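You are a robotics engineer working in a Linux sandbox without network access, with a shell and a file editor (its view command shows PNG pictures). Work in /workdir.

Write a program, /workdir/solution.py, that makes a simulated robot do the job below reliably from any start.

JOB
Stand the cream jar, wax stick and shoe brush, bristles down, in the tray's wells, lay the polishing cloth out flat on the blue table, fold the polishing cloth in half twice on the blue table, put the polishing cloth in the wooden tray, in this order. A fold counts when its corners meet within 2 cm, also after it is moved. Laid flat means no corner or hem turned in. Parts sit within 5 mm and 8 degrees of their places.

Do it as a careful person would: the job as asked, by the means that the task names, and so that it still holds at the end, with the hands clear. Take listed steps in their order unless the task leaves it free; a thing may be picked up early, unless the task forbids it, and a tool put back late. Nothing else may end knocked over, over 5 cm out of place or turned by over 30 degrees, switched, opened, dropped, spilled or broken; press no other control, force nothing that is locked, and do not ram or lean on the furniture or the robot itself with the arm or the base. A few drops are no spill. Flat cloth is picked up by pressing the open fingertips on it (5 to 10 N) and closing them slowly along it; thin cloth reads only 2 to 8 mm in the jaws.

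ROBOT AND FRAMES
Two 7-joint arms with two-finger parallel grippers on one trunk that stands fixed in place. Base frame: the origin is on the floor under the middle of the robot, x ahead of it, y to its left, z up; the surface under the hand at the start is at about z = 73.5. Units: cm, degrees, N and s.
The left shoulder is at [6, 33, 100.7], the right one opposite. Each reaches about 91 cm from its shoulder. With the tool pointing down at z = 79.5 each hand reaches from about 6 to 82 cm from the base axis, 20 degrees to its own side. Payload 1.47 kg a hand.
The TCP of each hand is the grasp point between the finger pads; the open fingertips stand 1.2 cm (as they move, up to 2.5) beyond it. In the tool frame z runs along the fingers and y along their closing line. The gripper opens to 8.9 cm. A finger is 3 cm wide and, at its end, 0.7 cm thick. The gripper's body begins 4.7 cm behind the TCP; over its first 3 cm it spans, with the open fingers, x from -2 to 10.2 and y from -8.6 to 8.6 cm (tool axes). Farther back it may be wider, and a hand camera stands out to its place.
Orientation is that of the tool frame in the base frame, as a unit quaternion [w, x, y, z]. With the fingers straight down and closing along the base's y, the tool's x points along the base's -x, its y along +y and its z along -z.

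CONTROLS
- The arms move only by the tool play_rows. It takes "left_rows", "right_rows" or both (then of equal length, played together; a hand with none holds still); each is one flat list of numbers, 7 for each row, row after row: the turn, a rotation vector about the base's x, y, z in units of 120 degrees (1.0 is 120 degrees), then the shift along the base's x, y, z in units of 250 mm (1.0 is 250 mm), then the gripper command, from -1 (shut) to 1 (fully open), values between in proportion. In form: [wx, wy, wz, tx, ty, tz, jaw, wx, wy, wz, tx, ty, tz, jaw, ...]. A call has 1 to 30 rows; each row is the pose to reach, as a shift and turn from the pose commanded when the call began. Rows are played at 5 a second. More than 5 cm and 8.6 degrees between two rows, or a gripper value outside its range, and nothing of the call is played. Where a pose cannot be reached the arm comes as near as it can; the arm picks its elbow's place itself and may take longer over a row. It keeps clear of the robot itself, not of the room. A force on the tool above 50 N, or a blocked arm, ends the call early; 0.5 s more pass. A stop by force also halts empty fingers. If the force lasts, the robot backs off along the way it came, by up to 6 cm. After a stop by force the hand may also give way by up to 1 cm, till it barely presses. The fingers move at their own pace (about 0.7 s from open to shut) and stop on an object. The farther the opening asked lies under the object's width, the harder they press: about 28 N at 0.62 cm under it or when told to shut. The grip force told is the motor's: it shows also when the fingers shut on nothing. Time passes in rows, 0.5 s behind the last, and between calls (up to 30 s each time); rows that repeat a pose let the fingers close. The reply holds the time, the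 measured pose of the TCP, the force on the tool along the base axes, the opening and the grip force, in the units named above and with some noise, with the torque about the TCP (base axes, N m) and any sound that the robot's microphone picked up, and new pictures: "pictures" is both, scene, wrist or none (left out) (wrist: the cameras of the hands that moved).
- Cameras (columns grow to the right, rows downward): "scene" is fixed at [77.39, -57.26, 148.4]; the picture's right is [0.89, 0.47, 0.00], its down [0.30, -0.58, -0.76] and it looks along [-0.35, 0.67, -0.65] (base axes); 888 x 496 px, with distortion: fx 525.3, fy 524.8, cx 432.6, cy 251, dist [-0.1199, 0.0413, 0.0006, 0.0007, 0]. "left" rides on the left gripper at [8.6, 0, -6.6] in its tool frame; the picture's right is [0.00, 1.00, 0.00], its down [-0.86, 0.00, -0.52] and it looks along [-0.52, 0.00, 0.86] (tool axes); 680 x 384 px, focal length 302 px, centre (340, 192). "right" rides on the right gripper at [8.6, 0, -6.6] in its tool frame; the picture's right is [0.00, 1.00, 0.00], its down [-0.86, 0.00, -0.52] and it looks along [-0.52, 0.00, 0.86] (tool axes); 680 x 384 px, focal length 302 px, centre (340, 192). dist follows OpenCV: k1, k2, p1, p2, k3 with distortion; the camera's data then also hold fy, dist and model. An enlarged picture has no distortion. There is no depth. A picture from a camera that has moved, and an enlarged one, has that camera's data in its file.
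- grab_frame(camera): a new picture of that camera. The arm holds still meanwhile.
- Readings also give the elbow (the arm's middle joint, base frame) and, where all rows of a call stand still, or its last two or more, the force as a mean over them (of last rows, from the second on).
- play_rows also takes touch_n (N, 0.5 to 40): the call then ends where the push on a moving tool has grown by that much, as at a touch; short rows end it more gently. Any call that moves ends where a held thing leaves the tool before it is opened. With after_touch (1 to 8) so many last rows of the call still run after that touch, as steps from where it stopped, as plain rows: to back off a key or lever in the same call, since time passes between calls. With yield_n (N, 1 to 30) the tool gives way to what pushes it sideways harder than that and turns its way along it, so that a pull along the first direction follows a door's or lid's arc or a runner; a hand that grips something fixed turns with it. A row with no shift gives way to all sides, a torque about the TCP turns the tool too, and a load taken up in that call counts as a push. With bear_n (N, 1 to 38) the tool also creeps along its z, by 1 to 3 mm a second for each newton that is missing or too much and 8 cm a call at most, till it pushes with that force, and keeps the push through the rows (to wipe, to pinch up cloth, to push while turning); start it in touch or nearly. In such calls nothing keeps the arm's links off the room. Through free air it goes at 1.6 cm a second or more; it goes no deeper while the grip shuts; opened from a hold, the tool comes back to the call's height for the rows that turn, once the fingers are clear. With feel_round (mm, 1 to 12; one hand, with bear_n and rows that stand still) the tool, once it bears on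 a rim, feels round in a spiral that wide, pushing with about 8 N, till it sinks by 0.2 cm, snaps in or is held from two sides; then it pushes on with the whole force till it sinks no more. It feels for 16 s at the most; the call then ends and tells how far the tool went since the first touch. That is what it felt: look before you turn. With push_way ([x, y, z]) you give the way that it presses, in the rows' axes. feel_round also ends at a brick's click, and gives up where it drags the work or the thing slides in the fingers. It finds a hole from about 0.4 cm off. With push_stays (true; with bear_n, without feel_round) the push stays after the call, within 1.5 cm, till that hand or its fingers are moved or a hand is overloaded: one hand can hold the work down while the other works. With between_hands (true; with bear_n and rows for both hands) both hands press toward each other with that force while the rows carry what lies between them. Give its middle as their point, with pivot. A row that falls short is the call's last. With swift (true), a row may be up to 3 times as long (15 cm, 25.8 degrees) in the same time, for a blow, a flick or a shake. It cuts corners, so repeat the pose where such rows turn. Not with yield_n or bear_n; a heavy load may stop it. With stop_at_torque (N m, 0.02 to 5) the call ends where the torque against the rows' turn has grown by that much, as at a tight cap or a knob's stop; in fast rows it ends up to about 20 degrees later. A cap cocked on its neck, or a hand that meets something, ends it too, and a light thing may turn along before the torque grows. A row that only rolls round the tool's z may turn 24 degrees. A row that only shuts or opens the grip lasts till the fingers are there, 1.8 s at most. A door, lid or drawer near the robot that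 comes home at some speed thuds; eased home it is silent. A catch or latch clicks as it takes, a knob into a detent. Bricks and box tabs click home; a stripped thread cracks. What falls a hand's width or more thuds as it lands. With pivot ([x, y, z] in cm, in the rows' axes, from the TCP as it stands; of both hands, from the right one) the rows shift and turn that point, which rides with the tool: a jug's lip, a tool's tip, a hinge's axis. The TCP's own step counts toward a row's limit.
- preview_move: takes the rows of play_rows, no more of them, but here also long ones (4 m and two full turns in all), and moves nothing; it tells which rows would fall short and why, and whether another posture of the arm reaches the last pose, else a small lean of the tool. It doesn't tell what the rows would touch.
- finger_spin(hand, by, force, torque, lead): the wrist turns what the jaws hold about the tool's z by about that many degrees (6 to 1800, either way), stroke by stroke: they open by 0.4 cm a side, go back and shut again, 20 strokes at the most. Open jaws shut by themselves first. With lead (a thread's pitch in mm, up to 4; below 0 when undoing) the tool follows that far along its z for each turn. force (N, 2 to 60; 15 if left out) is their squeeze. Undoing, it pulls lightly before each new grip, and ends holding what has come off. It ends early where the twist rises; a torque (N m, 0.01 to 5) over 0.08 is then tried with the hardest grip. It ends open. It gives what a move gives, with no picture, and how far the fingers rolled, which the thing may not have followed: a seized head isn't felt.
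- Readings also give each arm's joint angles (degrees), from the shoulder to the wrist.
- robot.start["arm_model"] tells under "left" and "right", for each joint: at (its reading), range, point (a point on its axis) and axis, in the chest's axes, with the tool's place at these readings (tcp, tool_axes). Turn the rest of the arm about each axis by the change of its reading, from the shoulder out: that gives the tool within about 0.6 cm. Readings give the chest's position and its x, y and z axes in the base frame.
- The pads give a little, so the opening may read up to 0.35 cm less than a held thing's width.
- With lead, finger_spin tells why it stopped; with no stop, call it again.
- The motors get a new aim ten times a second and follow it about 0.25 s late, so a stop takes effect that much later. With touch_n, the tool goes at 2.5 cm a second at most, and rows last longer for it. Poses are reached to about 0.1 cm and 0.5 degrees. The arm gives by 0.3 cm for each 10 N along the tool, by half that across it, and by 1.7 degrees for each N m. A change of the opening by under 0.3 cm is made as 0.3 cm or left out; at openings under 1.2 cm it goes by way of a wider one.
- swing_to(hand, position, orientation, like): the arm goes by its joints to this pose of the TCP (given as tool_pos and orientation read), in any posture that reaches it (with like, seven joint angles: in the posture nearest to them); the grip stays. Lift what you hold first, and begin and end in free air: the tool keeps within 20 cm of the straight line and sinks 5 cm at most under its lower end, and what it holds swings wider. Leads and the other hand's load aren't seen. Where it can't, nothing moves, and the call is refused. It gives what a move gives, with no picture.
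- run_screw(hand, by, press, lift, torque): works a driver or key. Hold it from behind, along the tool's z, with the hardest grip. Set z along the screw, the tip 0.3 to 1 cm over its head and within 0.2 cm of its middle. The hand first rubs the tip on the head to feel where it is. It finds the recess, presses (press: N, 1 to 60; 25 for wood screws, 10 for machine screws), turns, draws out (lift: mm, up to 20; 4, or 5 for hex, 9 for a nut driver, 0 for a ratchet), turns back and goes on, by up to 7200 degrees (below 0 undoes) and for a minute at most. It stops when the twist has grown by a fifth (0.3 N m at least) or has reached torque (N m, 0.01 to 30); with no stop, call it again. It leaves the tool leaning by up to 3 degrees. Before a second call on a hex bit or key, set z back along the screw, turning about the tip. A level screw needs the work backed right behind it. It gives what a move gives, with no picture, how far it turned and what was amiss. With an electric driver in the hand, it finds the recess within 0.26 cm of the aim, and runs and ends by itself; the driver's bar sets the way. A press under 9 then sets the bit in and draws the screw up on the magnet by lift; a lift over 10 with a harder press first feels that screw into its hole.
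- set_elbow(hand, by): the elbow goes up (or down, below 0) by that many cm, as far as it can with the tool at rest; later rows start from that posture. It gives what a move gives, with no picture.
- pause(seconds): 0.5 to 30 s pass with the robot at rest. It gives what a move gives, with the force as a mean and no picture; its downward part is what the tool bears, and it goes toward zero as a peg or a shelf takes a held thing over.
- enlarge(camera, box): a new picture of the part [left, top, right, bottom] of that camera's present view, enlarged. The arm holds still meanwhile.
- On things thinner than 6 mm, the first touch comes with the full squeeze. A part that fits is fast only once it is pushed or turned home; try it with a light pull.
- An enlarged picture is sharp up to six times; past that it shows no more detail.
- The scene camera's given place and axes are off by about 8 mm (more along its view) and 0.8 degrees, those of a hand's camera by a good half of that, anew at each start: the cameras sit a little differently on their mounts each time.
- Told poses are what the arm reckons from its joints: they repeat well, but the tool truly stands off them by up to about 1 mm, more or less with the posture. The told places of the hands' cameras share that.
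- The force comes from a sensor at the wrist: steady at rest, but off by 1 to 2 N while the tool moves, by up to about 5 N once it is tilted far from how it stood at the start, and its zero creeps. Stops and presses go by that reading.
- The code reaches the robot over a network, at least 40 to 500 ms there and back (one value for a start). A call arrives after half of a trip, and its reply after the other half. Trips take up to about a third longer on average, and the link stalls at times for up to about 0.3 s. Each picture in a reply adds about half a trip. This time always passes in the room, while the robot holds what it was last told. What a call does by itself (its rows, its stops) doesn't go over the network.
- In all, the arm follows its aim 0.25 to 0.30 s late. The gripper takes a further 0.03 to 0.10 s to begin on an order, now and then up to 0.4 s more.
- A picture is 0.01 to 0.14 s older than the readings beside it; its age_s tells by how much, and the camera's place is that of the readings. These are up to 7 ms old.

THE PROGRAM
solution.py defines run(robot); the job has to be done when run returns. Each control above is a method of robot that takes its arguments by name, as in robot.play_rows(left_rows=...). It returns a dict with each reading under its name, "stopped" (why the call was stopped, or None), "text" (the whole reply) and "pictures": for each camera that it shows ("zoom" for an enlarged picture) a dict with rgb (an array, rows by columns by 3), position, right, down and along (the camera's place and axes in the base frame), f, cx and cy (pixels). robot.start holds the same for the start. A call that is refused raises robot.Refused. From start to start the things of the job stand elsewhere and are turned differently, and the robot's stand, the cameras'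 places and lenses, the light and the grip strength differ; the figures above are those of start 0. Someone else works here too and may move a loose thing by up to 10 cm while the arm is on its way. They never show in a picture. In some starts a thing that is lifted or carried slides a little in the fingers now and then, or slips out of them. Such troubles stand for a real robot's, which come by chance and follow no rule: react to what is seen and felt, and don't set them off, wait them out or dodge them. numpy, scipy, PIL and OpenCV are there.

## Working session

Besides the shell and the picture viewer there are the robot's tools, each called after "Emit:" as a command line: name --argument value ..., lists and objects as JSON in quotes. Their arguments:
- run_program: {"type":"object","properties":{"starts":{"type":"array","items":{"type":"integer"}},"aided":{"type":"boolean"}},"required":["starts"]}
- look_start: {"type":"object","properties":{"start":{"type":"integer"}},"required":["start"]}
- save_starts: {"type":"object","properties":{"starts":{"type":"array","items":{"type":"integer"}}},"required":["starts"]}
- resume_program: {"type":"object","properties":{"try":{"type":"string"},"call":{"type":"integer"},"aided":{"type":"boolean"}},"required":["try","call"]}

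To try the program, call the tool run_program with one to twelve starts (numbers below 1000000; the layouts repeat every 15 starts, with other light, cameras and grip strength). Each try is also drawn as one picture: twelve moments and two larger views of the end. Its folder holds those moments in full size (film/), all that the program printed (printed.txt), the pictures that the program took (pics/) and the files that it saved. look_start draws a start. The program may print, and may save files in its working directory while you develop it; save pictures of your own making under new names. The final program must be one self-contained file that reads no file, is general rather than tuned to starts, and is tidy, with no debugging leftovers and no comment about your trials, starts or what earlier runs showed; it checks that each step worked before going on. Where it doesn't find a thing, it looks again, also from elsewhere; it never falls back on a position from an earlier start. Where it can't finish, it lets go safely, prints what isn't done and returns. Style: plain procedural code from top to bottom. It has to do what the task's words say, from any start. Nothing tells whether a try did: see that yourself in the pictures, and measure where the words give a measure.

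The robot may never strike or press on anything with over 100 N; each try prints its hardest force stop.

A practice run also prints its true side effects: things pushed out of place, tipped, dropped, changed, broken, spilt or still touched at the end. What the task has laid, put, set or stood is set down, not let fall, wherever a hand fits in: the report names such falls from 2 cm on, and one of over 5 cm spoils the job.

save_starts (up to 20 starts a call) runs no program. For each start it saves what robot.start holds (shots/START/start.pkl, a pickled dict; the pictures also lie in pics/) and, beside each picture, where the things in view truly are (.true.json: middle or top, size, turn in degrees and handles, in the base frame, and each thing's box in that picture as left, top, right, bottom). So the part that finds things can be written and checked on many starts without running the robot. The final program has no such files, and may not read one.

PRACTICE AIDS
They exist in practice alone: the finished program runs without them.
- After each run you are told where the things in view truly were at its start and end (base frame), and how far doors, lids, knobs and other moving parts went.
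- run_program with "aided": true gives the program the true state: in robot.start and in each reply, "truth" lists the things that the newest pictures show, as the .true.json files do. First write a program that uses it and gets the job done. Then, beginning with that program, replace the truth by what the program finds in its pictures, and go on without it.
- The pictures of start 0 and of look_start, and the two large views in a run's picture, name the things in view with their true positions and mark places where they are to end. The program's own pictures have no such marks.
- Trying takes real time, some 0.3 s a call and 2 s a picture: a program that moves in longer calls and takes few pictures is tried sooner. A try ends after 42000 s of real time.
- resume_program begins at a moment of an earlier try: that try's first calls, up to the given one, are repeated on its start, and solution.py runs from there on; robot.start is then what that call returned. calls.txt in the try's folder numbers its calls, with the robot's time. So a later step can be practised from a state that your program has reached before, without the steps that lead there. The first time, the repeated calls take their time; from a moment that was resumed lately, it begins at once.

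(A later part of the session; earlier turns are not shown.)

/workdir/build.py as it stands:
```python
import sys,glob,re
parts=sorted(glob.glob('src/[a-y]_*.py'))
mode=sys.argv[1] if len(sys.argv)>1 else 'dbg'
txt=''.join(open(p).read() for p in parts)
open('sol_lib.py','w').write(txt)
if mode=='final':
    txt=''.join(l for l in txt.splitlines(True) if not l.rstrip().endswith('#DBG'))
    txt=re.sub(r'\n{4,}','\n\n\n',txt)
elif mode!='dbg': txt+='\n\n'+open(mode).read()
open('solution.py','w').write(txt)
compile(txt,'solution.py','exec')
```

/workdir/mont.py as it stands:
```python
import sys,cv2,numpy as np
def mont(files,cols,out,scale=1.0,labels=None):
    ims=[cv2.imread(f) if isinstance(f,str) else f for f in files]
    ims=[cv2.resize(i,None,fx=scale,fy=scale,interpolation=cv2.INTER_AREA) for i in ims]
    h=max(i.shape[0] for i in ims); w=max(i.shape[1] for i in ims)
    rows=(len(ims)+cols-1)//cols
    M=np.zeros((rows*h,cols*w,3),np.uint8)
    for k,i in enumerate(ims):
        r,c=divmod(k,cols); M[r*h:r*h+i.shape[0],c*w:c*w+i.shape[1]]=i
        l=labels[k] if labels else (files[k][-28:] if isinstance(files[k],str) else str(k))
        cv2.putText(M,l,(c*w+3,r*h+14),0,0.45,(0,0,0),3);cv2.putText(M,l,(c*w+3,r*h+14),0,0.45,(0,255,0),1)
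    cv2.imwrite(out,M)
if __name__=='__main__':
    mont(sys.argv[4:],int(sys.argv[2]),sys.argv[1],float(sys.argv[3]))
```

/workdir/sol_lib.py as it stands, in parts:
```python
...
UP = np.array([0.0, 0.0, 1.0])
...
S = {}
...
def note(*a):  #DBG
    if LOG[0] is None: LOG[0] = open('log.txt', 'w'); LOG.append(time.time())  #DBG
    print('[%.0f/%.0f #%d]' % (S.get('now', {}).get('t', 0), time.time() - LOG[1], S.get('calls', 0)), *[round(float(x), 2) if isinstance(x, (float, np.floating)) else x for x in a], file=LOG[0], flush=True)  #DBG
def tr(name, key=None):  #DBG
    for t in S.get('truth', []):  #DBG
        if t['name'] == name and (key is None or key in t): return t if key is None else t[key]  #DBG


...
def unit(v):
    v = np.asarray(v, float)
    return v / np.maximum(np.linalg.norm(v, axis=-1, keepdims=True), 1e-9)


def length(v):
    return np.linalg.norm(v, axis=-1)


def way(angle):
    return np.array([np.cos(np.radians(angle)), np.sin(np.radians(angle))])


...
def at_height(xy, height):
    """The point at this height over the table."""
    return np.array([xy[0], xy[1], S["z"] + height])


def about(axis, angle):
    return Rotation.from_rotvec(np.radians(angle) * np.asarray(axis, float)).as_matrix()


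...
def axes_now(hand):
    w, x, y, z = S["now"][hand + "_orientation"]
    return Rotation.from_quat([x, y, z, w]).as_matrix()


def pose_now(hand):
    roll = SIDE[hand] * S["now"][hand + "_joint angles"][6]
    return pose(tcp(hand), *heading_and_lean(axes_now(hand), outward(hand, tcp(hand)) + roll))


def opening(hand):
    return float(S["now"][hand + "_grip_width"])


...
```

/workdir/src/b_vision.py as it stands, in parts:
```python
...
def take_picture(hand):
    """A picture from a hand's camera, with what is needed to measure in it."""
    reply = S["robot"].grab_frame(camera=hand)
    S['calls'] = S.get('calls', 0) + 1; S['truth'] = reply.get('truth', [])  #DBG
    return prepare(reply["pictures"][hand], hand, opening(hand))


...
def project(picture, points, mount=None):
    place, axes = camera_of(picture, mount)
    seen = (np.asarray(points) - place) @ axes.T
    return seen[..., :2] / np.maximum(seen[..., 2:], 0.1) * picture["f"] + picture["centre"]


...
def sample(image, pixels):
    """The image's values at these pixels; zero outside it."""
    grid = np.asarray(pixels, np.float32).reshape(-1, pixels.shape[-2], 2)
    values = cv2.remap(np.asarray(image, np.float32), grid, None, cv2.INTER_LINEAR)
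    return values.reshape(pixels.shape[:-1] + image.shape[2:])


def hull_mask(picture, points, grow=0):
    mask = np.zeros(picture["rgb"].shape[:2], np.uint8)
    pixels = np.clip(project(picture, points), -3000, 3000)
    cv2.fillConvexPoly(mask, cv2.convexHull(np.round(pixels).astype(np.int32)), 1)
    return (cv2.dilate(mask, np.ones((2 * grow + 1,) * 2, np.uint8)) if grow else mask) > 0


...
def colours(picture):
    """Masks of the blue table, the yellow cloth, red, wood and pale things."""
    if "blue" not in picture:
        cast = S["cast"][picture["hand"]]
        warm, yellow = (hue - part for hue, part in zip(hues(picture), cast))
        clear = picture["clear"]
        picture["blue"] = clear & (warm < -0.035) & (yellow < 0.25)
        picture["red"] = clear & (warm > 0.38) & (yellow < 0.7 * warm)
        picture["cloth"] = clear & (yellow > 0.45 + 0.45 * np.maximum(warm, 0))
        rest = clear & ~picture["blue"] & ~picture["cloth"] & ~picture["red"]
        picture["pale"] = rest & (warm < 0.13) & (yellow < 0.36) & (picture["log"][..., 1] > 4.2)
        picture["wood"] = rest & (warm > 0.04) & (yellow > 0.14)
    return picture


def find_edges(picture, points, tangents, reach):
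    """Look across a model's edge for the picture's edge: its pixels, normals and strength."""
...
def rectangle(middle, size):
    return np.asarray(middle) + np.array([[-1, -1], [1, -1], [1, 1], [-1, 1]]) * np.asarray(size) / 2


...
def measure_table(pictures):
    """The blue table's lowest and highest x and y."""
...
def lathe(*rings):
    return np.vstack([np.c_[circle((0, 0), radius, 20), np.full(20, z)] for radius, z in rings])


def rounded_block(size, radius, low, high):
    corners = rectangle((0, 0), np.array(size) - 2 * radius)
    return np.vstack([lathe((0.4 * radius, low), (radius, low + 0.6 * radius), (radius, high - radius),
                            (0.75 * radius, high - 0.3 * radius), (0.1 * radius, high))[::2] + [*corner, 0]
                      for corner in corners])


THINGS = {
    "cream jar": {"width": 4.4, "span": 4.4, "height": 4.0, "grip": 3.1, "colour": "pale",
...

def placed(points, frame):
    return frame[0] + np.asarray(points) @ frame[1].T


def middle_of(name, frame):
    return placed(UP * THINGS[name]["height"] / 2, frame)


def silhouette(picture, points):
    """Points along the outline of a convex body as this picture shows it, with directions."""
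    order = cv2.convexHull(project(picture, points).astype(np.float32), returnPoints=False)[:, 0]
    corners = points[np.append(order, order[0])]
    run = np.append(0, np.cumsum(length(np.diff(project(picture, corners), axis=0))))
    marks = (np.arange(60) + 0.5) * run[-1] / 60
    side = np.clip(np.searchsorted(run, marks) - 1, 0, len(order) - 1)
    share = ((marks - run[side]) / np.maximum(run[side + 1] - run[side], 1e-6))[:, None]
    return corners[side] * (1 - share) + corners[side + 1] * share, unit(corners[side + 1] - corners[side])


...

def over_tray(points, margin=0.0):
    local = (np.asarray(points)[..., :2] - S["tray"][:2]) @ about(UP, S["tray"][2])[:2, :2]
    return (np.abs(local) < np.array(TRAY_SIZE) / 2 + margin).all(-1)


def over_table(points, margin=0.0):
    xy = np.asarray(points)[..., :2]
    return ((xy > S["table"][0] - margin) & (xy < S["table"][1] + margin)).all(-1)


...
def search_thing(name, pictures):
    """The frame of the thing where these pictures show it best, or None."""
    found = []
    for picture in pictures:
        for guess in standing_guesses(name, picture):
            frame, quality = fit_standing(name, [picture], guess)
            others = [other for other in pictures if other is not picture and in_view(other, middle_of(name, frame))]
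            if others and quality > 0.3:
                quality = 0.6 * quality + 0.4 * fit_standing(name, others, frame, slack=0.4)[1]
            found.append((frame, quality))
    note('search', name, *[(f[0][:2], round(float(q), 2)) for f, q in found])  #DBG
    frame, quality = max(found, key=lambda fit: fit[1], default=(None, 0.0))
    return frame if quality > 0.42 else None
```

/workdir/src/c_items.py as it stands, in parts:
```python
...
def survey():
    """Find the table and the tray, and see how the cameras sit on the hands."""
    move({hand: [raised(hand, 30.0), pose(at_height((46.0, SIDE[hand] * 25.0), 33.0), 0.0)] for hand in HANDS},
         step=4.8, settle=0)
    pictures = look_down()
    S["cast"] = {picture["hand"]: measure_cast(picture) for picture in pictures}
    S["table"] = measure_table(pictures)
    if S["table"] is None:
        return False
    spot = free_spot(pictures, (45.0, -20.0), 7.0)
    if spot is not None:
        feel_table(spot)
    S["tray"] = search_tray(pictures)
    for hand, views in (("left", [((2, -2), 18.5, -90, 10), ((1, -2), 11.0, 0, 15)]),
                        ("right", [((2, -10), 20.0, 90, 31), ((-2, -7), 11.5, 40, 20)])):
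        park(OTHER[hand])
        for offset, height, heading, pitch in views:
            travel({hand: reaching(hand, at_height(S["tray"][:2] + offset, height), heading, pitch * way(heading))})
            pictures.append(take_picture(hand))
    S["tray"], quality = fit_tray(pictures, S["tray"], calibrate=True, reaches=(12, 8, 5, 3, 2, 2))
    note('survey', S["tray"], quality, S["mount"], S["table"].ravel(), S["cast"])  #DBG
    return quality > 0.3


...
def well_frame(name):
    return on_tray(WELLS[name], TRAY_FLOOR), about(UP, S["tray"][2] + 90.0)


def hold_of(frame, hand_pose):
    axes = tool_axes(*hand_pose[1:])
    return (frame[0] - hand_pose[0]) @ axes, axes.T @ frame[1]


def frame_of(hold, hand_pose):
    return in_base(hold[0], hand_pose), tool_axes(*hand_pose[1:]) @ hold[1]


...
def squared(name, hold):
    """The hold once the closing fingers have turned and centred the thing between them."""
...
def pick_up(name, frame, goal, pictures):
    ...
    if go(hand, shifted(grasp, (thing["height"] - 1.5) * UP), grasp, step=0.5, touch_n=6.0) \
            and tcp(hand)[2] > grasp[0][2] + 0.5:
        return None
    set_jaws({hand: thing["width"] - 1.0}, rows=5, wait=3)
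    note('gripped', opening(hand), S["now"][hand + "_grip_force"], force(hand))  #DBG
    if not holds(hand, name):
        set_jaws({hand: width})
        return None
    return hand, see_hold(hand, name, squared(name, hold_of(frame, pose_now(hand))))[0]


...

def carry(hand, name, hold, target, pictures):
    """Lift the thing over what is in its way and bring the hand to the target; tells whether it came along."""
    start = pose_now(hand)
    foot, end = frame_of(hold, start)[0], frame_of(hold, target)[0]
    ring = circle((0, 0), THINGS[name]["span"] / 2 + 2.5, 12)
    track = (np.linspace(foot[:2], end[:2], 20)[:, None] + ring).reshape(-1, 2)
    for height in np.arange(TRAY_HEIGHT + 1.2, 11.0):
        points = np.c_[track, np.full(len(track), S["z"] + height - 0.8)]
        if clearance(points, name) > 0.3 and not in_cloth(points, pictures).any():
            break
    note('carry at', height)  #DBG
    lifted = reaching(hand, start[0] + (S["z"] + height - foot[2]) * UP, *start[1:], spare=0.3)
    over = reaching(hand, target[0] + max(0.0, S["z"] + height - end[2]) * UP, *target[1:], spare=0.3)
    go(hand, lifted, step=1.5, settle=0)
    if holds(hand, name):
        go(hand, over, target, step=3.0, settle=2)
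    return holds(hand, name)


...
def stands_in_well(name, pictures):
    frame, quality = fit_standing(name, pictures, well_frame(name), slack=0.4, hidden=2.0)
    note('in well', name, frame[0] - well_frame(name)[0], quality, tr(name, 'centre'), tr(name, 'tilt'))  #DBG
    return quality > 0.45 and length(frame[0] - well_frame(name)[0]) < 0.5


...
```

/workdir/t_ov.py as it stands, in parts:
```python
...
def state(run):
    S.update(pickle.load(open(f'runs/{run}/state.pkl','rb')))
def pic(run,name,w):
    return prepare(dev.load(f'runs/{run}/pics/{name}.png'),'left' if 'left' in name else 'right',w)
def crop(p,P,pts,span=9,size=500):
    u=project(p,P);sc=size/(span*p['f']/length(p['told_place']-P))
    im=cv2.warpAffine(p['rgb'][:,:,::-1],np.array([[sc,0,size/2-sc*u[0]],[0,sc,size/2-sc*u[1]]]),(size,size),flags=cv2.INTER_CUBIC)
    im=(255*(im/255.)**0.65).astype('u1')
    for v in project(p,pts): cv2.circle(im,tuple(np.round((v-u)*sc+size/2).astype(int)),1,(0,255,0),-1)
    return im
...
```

View /workdir/tmp/a.png

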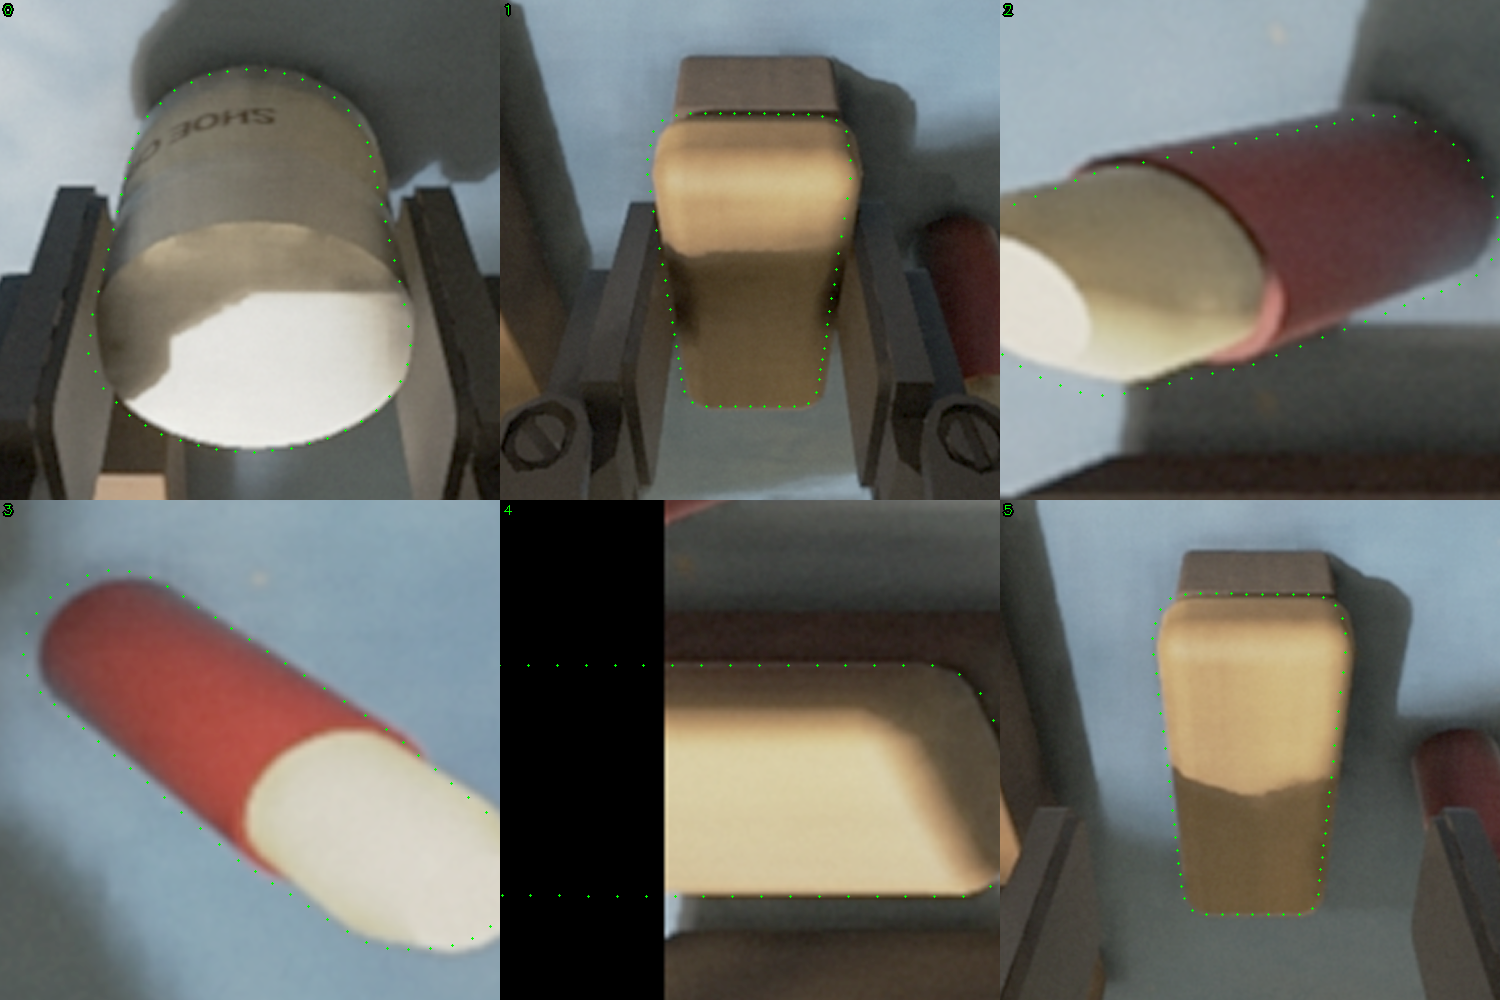

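```bash
cd /workdir; python3 - <<'EOF'
p='src/b_vision.py';s=open(p).read()
a=s.index('THINGS = {');b=s.index('def placed')
s=s[:a]+'''# The convex parts of each thing, from the top down; the colour is that of the part named by "tinted".
THINGS = {
    "cream jar": {"width": 4.4, "span": 4.4, "height": 4.0, "grip": 3.1, "colour": "pale", "tinted": 0,
                  "parts": [lathe((2.17, 4.0)), lathe((2.15, 0.0), (2.18, 4.0))]},
    "wax stick": {"width": 2.2, "span": 2.2, "height": 5.8, "grip": 3.0, "colour": "red", "tinted": 1,
                  "parts": [lathe((0.93, 3.9), (0.93, 5.2), (0.58, 5.8)), lathe((1.1, 0.0), (1.1, 3.9))]},
    "shoe brush": {"width": 3.4, "span": 8.5, "height": 3.5, "grip": 2.8, "colour": "wood", "tinted": 0,
                   "parts": [rounded_block((8.5, 3.35), 0.6, 1.7, 3.5),
                             np.vstack([np.c_[rectangle((0, 0), (7.9, 2.9)), [z] * 4] for z in (0.0, 1.7)])]},
}


'''+s[b:]
a=s.index('def silhouette');b=s.index('def over_tray')
s=s[:a]+'''def silhouette(picture, points, count=48):
    """Points along the outline of a convex body as this picture shows it, with directions."""
    order = cv2.convexHull(project(picture, points).astype(np.float32), returnPoints=False)[:, 0]
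    corners = points[np.append(order, order[0])]
    run = np.append(0, np.cumsum(length(np.diff(project(picture, corners), axis=0))))
    marks = (np.arange(count) + 0.5) * run[-1] / count
    side = np.clip(np.searchsorted(run, marks) - 1, 0, len(order) - 1)
    share = ((marks - run[side]) / np.maximum(run[side + 1] - run[side], 1e-6))[:, None]
    return corners[side] * (1 - share) + corners[side + 1] * share, unit(corners[side + 1] - corners[side])


def appearance(name, picture, frame, hidden=0.0):
    """The thing's visible edges, as points and directions, and the pixels that should have its colour."""
    covered, edges, masks = np.zeros_like(picture["clear"]), [], []
    for part in THINGS[name]["parts"]:
        body = placed(np.maximum(part, [-9, -9, hidden]), frame)
        points, tangents = silhouette(picture, body)
        edges.append(np.c_[points, tangents][sample(covered, project(picture, points)) < 0.5])
        masks.append(hull_mask(picture, body) & ~covered & picture["clear"])
        covered |= hull_mask(picture, body, grow=1)
    return *np.hsplit(np.vstack(edges), 2), masks[THINGS[name]["tinted"]]


def fit_thing(name, pictures, frame, shifts, turns=(), slack=0.8, hidden=0.0):
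    """Move a thing's frame along and about these axes till its outline fits; also tells how well."""
    shifts, turns = np.reshape(shifts, (-1, 3)), np.reshape(turns, (-1, 3))
    middle = middle_of(name, frame)

    def moved(values):
        turn = Rotation.from_rotvec(values[len(shifts):] @ turns / 4).as_matrix()
        return middle + values[:len(shifts)] @ shifts + turn @ (frame[0] - middle), turn @ frame[1]

    def misfit(values):
        trial = moved(values)
        return np.concatenate([((project(picture, placed(own, trial)) - found) * normals).sum(1)
                               * np.maximum(strength, 0)
                               for picture, own, found, normals, strength in edges] + [0.6 * values])

    values = np.zeros(len(shifts) + len(turns))
    scale = max(picture["f"] / length(middle - picture["told_place"]) for picture in pictures)
    for reach in np.maximum(np.array([1, 0.7, 0.4, 0.2, 0.1]) * slack * scale, 2.0):
        current = moved(values)
        looks = [(picture, *appearance(name, picture, current, hidden)) for picture in pictures]
        edges = [(picture, (points - current[0]) @ current[1], *find_edges(picture, points, tangents, reach))
                 for picture, points, tangents, _ in looks]
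        values = least_squares(misfit, values, loss="cauchy", f_scale=reach / 4, max_nfev=6).x
    strength = np.concatenate([edge[4] for edge in edges])
    fits = (np.abs(misfit(values)[:len(strength)]) < max(0.9, 0.07 * scale)) & (strength > 0.4)
    tinted = np.concatenate([colours(picture)[THINGS[name]["colour"]][mask] for picture, _, _, mask in looks])
    coloured = tinted.sum() / max(len(tinted), 10)
    return moved(values), fits.sum() / max((strength >= 0).sum(), 25) * min(1.0, 0.15 + coloured / 0.5)


def fit_standing(name, pictures, frame, slacks=(0.3, 0.9), hidden=0.0):
    turns = [UP] if name == "shoe brush" else []
    return max((fit_thing(name, pictures, frame, np.eye(3)[:2], turns, slack, hidden) for slack in slacks),
               key=lambda fit: fit[1])


'''+s[b:]
s=s.replace("frame, slack=0.4)[1]","frame, [0.5])[1]")
s=s.replace('picture["red"] = clear & (warm > 0.38) & (yellow < 0.7 * warm)','picture["red"] = clear & (warm > 0.12) & (warm - yellow > 0.2)')
open(p,'w').write(s)
p='src/c_items.py';s=open(p).read()
s=s.replace("well_frame(name), slack=0.4, hidden=2.0)","well_frame(name), [0.4], hidden=2.0)")
s=s.replace('''    note('survey',''','''    S["table"] = measure_table(pictures[:2])
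    note('survey',''')
open(p,'w').write(s)
EOF
python3 build.py; cat > t_it2.py <<'EOF'
from t_ov import *
import sys,glob
L.note=lambda *a:None
ims=[]
for run,name,w,n,xy,yaw,z in [('007_start0','044_left',4.3,'cream jar',(70.6,8.4),0,0),('007_start0','104_left',3.4,'shoe brush',(71.1,24.0),90,0),('007_start0','062_left',4.6,'wax stick',(76.1,22.1),0,0),('007_start3','234_left',2.1,'wax stick',(52.4,-11),0,0),('007_start3','255_left',3.4,'shoe brush',(75.7,-3.4),140,0),('007_start0','100_left',5.8,'shoe brush',(71.0,24.0),90,0)]:
    state(run);p=pic(run,name,w);f=(np.array([*xy,73.5+z]),about(UP,yaw))
    ims.append(crop(p,middle_of(n,f),appearance(n,p,f)[0],span=11 if 'brush' in n else 8,size=400))
    print(n,*[(g[0]-f[0],round(q,2)) for d in ([0,0],[.4,.4],[-.4,-.4]) for g,q in [fit_standing(n,[p],(f[0]+[*d,0],f[1]))]])
mont(ims,6,'tmp/a.png',0.66)
for run,ks in [('007_start0',('004_left','005_right')),('007_start1',('004_left','005_right')),('007_start3',('005_left','006_right')),('007_start6',('004_left','005_right'))]:
    state(run);fs=sorted(glob.glob(f'runs/{run}/pics/*_[lr]*.png'))[2:4];P=[pic(run,f.split('/')[-1][:-4],8.89) for f in fs]
    S['table']=measure_table(P);print(run,S['table'].ravel())
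    L.note=lambda *a:print('  ',*a)
    for n in THINGS: search_thing(n,P)
EOF
python3 t_it2.py | sed 's/array//g'
```

```text
cream jar (([ 0.06, -0.07,  0.  ]), np.float64(0.65)) (([ 0.06, -0.07,  0.  ]), np.float64(0.65)) (([ 0.06, -0.11,  0.  ]), np.float64(0.67))
shoe brush (([ 0.14, -0.03,  0.  ]), np.float64(0.82)) (([ 0.14, -0.02,  0.  ]), np.float64(0.77)) (([ 0.09, -0.02,  0.  ]), np.float64(0.77))
wax stick (([ 0.02, -0.09,  0.  ]), np.float64(0.69)) (([ 0.02, -0.08,  0.  ]), np.float64(0.67)) (([ 0.02, -0.08,  0.  ]), np.float64(0.68))
wax stick (([-0.18,  0.02,  0.  ]), np.float64(1.0)) (([-0.18,  0.02,  0.  ]), np.float64(1.0)) (([-0.18,  0.02,  0.  ]), np.float64(1.0))
shoe brush (([-0.07,  0.05,  0.  ]), np.float64(0.79)) (([-0.12, -0.01,  0.  ]), np.float64(0.76)) (([-0.12, -0.01,  0.  ]), np.float64(0.76))
shoe brush (([0.08, 0.02, 0.  ]), np.float64(0.77)) (([0.08, 0.02, 0.  ]), np.float64(0.74)) (([0.08, 0.01, 0.  ]), np.float64(0.67))
007_start0 [ 34.6 -31.8  84.6  32.6]
   search cream jar (([75.37, 15.18]), 0.61) (([39.44, 33.83]), 0.38) (([51.99, 33.45]), 0.24) (([75.46, 15.26]), 0.61) (([74.39, 11.81]), 0.24) (([ 40.07, -32.56]), 0.17)
   search wax stick (([76.23, 22.07]), 0.73) (([76.26, 22.3 ]), 0.73)
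   search shoe brush (([71.17, 24.05]), 0.98) (([69.97, 34.  ]), 0.55) (([75.57, 35.73]), 0.34) (([83.14, 19.8 ]), 0.11) (([83.51, 11.99]), 0.2) (([71.31, 19.22]), 0.36)
007_start1 [ 35.  -26.6  84.2  37.8]
   search cream jar (([76.05, 16.47]), 0.63) (([68.02, 42.3 ]), 0.25) (([66.05, 42.83]), 0.31) (([76.11, 16.5 ]), 0.62) (([ 39.56, -28.17]), 0.22) (([83.28, 20.99]), 0.27)
   search wax stick (([66.27, -6.24]), 0.87) (([66.22, -6.18]), 0.89)
   search shoe brush (([75.86, 37.82]), 0.81) (([69.3 , 38.53]), 0.41) (([67.73, 39.01]), 0.41) (([62.09, 12.85]), 0.24) (([ 81.93, -28.12]), 0.37) (([ 38.75, -30.98]), 0.2)
007_start3 [ 35.  -41.8  84.2  22.6]
   search cream jar (([ 71.84, -20.26]), 0.53) (([ 71.76, -17.74]), 0.28) (([83.07, -6.05]), 0.23) (([ 71.87, -20.21]), 0.49) (([39.75, 20.66]), 0.29) (([ 69.46, -41.51]), 0.38)
   search wax stick (([ 52.29, -11.15]), 0.92) (([61.67,  2.21]), 0.07) (([ 53.25, -11.83]), 0.09)
   search shoe brush (([75.63, -3.55]), 1.0) (([70.52, 24.14]), 0.31) (([41.47, 24.51]), 0.39) (([75.65, -3.37]), 1.0) (([81.55, 21.89]), 0.33) (([74.02, 21.95]), 0.39)
007_start6 [ 35.  -31.8  84.2  33. ]
   search cream jar (([77.71, 26.81]), 0.62) (([39.26, 33.88]), 0.4) (([68.69, 37.6 ]), 0.23) (([ 39.88, -32.48]), 0.16) (([ 39.6, -35.6]), 0.0) (([77.08, 22.02]), 0.24)
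   search wax stick (([66.39, -8.13]), 0.46)
   search shoe brush (([70.62, 18.21]), 0.94) (([69.88, 33.9 ]), 0.39) (([75.5, 35.7]), 0.33) (([70.71, 18.38]), 0.91) (([ 81.5 , -32.96]), 0.42) (([ 42.15, -32.56]), 0.28)
```

View /workdir/tmp/a.png

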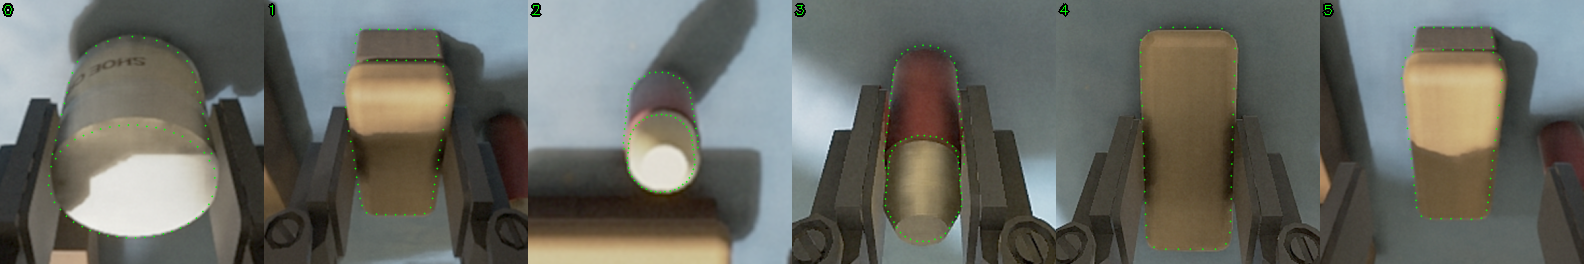

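```bash
cd /workdir; cat > t_jar.py <<'EOF'
from t_ov import *
import glob
L.note=lambda *a:None
cs=[]
for run,xy,n in [('007_start0',(75.2,15.1),3),('007_start1',(76.0,16.3),6),('007_start3',(71.9,-20.2),6),('007_start6',(77.8,26.6),6)]:
    state(run);fs=sorted(glob.glob(f'runs/{run}/pics/*_[lr]*.png'))
    for i,w in list(zip([2,3,10,11,12],[8.9,8.9,6.8,6.8,4.3]))[:n]: cs.append((run,pic(run,fs[i].split('/')[-1][:-4],w),xy))
for r,z,rb in [(2.17,4,2.15),(2.2,3.9,2.15),(2.25,3.9,2.15),(2.25,3.9,2.2),(2.3,3.85,2.2),(2.25,4,2.2),(2.25,3.8,2.2)]:
    THINGS['cream jar']['parts']=[lathe((r,z)),lathe((rb,0),(r,z))];o=[];e=[]
    for run,p,xy in cs:
        state(run);g,q=fit_standing('cream jar',[p],(at_height(xy,0),np.eye(3)));o.append(q);e.append(length(g[0][:2]-xy))
    print(r,z,rb,np.array(o),np.mean(o).round(2),np.mean(e).round(3))
EOF
python3 t_jar.py
```

```text
2.17 4 2.15 [0.63 0.61 0.53 0.64 0.59 0.54 0.59 0.62 0.61 0.45 0.5  0.51 0.58 0.63 0.08 0.57 0.61 0.62] 0.55 0.141
2.2 3.9 2.15 [0.65 0.58 0.61 0.67 0.65 0.64 0.67 0.68 0.71 0.69 0.62 0.6  0.62 0.66 0.08 0.67 0.75 0.71] 0.63 0.146
2.25 3.9 2.15 [0.97 0.92 0.91 0.94 0.95 0.97 0.93 0.91 0.92 0.81 0.87 0.83 0.87 0.73 0.08 0.95 0.96 0.87] 0.86 0.141
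2.25 3.9 2.2 [0.97 0.92 0.99 0.94 0.95 0.99 0.99 1.   0.86 0.81 0.94 0.94 0.96 0.78 0.08 0.99 0.99 0.93] 0.89 0.151
2.3 3.85 2.2 [0.98 0.95 0.98 0.97 0.95 0.98 0.93 1.   0.86 0.84 0.99 0.96 0.91 0.91 0.08 0.97 0.87 0.93] 0.89 0.169
2.25 4 2.2 [0.97 0.89 0.99 0.94 0.87 0.96 0.99 0.91 0.75 0.81 0.91 0.9  0.91 0.75 0.08 0.96 0.99 0.82] 0.86 0.12
2.25 3.8 2.2 [0.94 0.86 0.94 0.96 0.96 1.   0.97 0.85 0.91 0.81 0.93 0.92 0.63 0.74 0.08 0.98 0.99 0.85] 0.85 0.178
```

```bash
cd /workdir; python3 - <<'EOF'
p='src/b_vision.py';s=open(p).read()
s=s.replace("[lathe((2.17, 4.0)), lathe((2.15, 0.0), (2.18, 4.0))]","[lathe((2.25, 3.95)), lathe((2.2, 0.0), (2.25, 3.95))]")
s=s.replace("found.append((frame, quality))","found.append((frame, quality - 0.15 * ~over_table(frame[0])))")
s=s.replace("return frame if quality > 0.42 else None","return frame if quality > 0.45 else None")
open(p,'w').write(s)
p='src/c_items.py';s=open(p).read()
a=s.index('    return hand, see_hold(');b=s.index('def carry')
s=s[:a]+'''    gripped = frame_of(squared(name, hold_of(frame, pose_now(hand))), pose_now(hand))
    seen, quality = fit_thing(name, [take_picture(hand)], gripped, np.append(way(heading), 0.0), slack=0.4)
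    note('hold', seen[0] - gripped[0], quality, middle_of(name, seen), tr(name, 'centre'), tr(name, 'tilt'))  #DBG
    return hand, hold_of(seen if quality > 0.45 else gripped, pose_now(hand))


def holds(hand, name):
    return -0.5 < opening(hand) - THINGS[name]["width"] < 0.35


def see_hold(hand, name, hold):
    """How the thing sits in the fingers now; also the picture, with the thing masked out."""
    picture = take_picture(hand)
    axes, frame = axes_now(hand), frame_of(hold, pose_now(hand))
    same = fit_thing(name, [picture], frame, axes.T[0], slack=0.15)
    seen, quality = fit_thing(name, [picture], frame, axes.T[[0, 2]], axes.T[1], slack=0.6)
    picture["clear"] &= ~hull_mask(picture, placed(np.vstack(THINGS[name]["parts"]), frame), 10)
    note('see_hold', 'same', same[0][0] - frame[0], same[1], 'free', seen[0] - frame[0], np.degrees(np.arcsin(seen[1][:, 2] @ axes[:, 0] - frame[1][:, 2] @ axes[:, 0])), quality, 'TRUE', np.array(tr(name, 'centre') or [0, 0, 0]) - middle_of(name, frame), tr(name, 'tilt'))  #DBG
    return hold, picture


'''+s[b:]
open(p,'w').write(s)
EOF
python3 build.py
```

```text
(no output)
```

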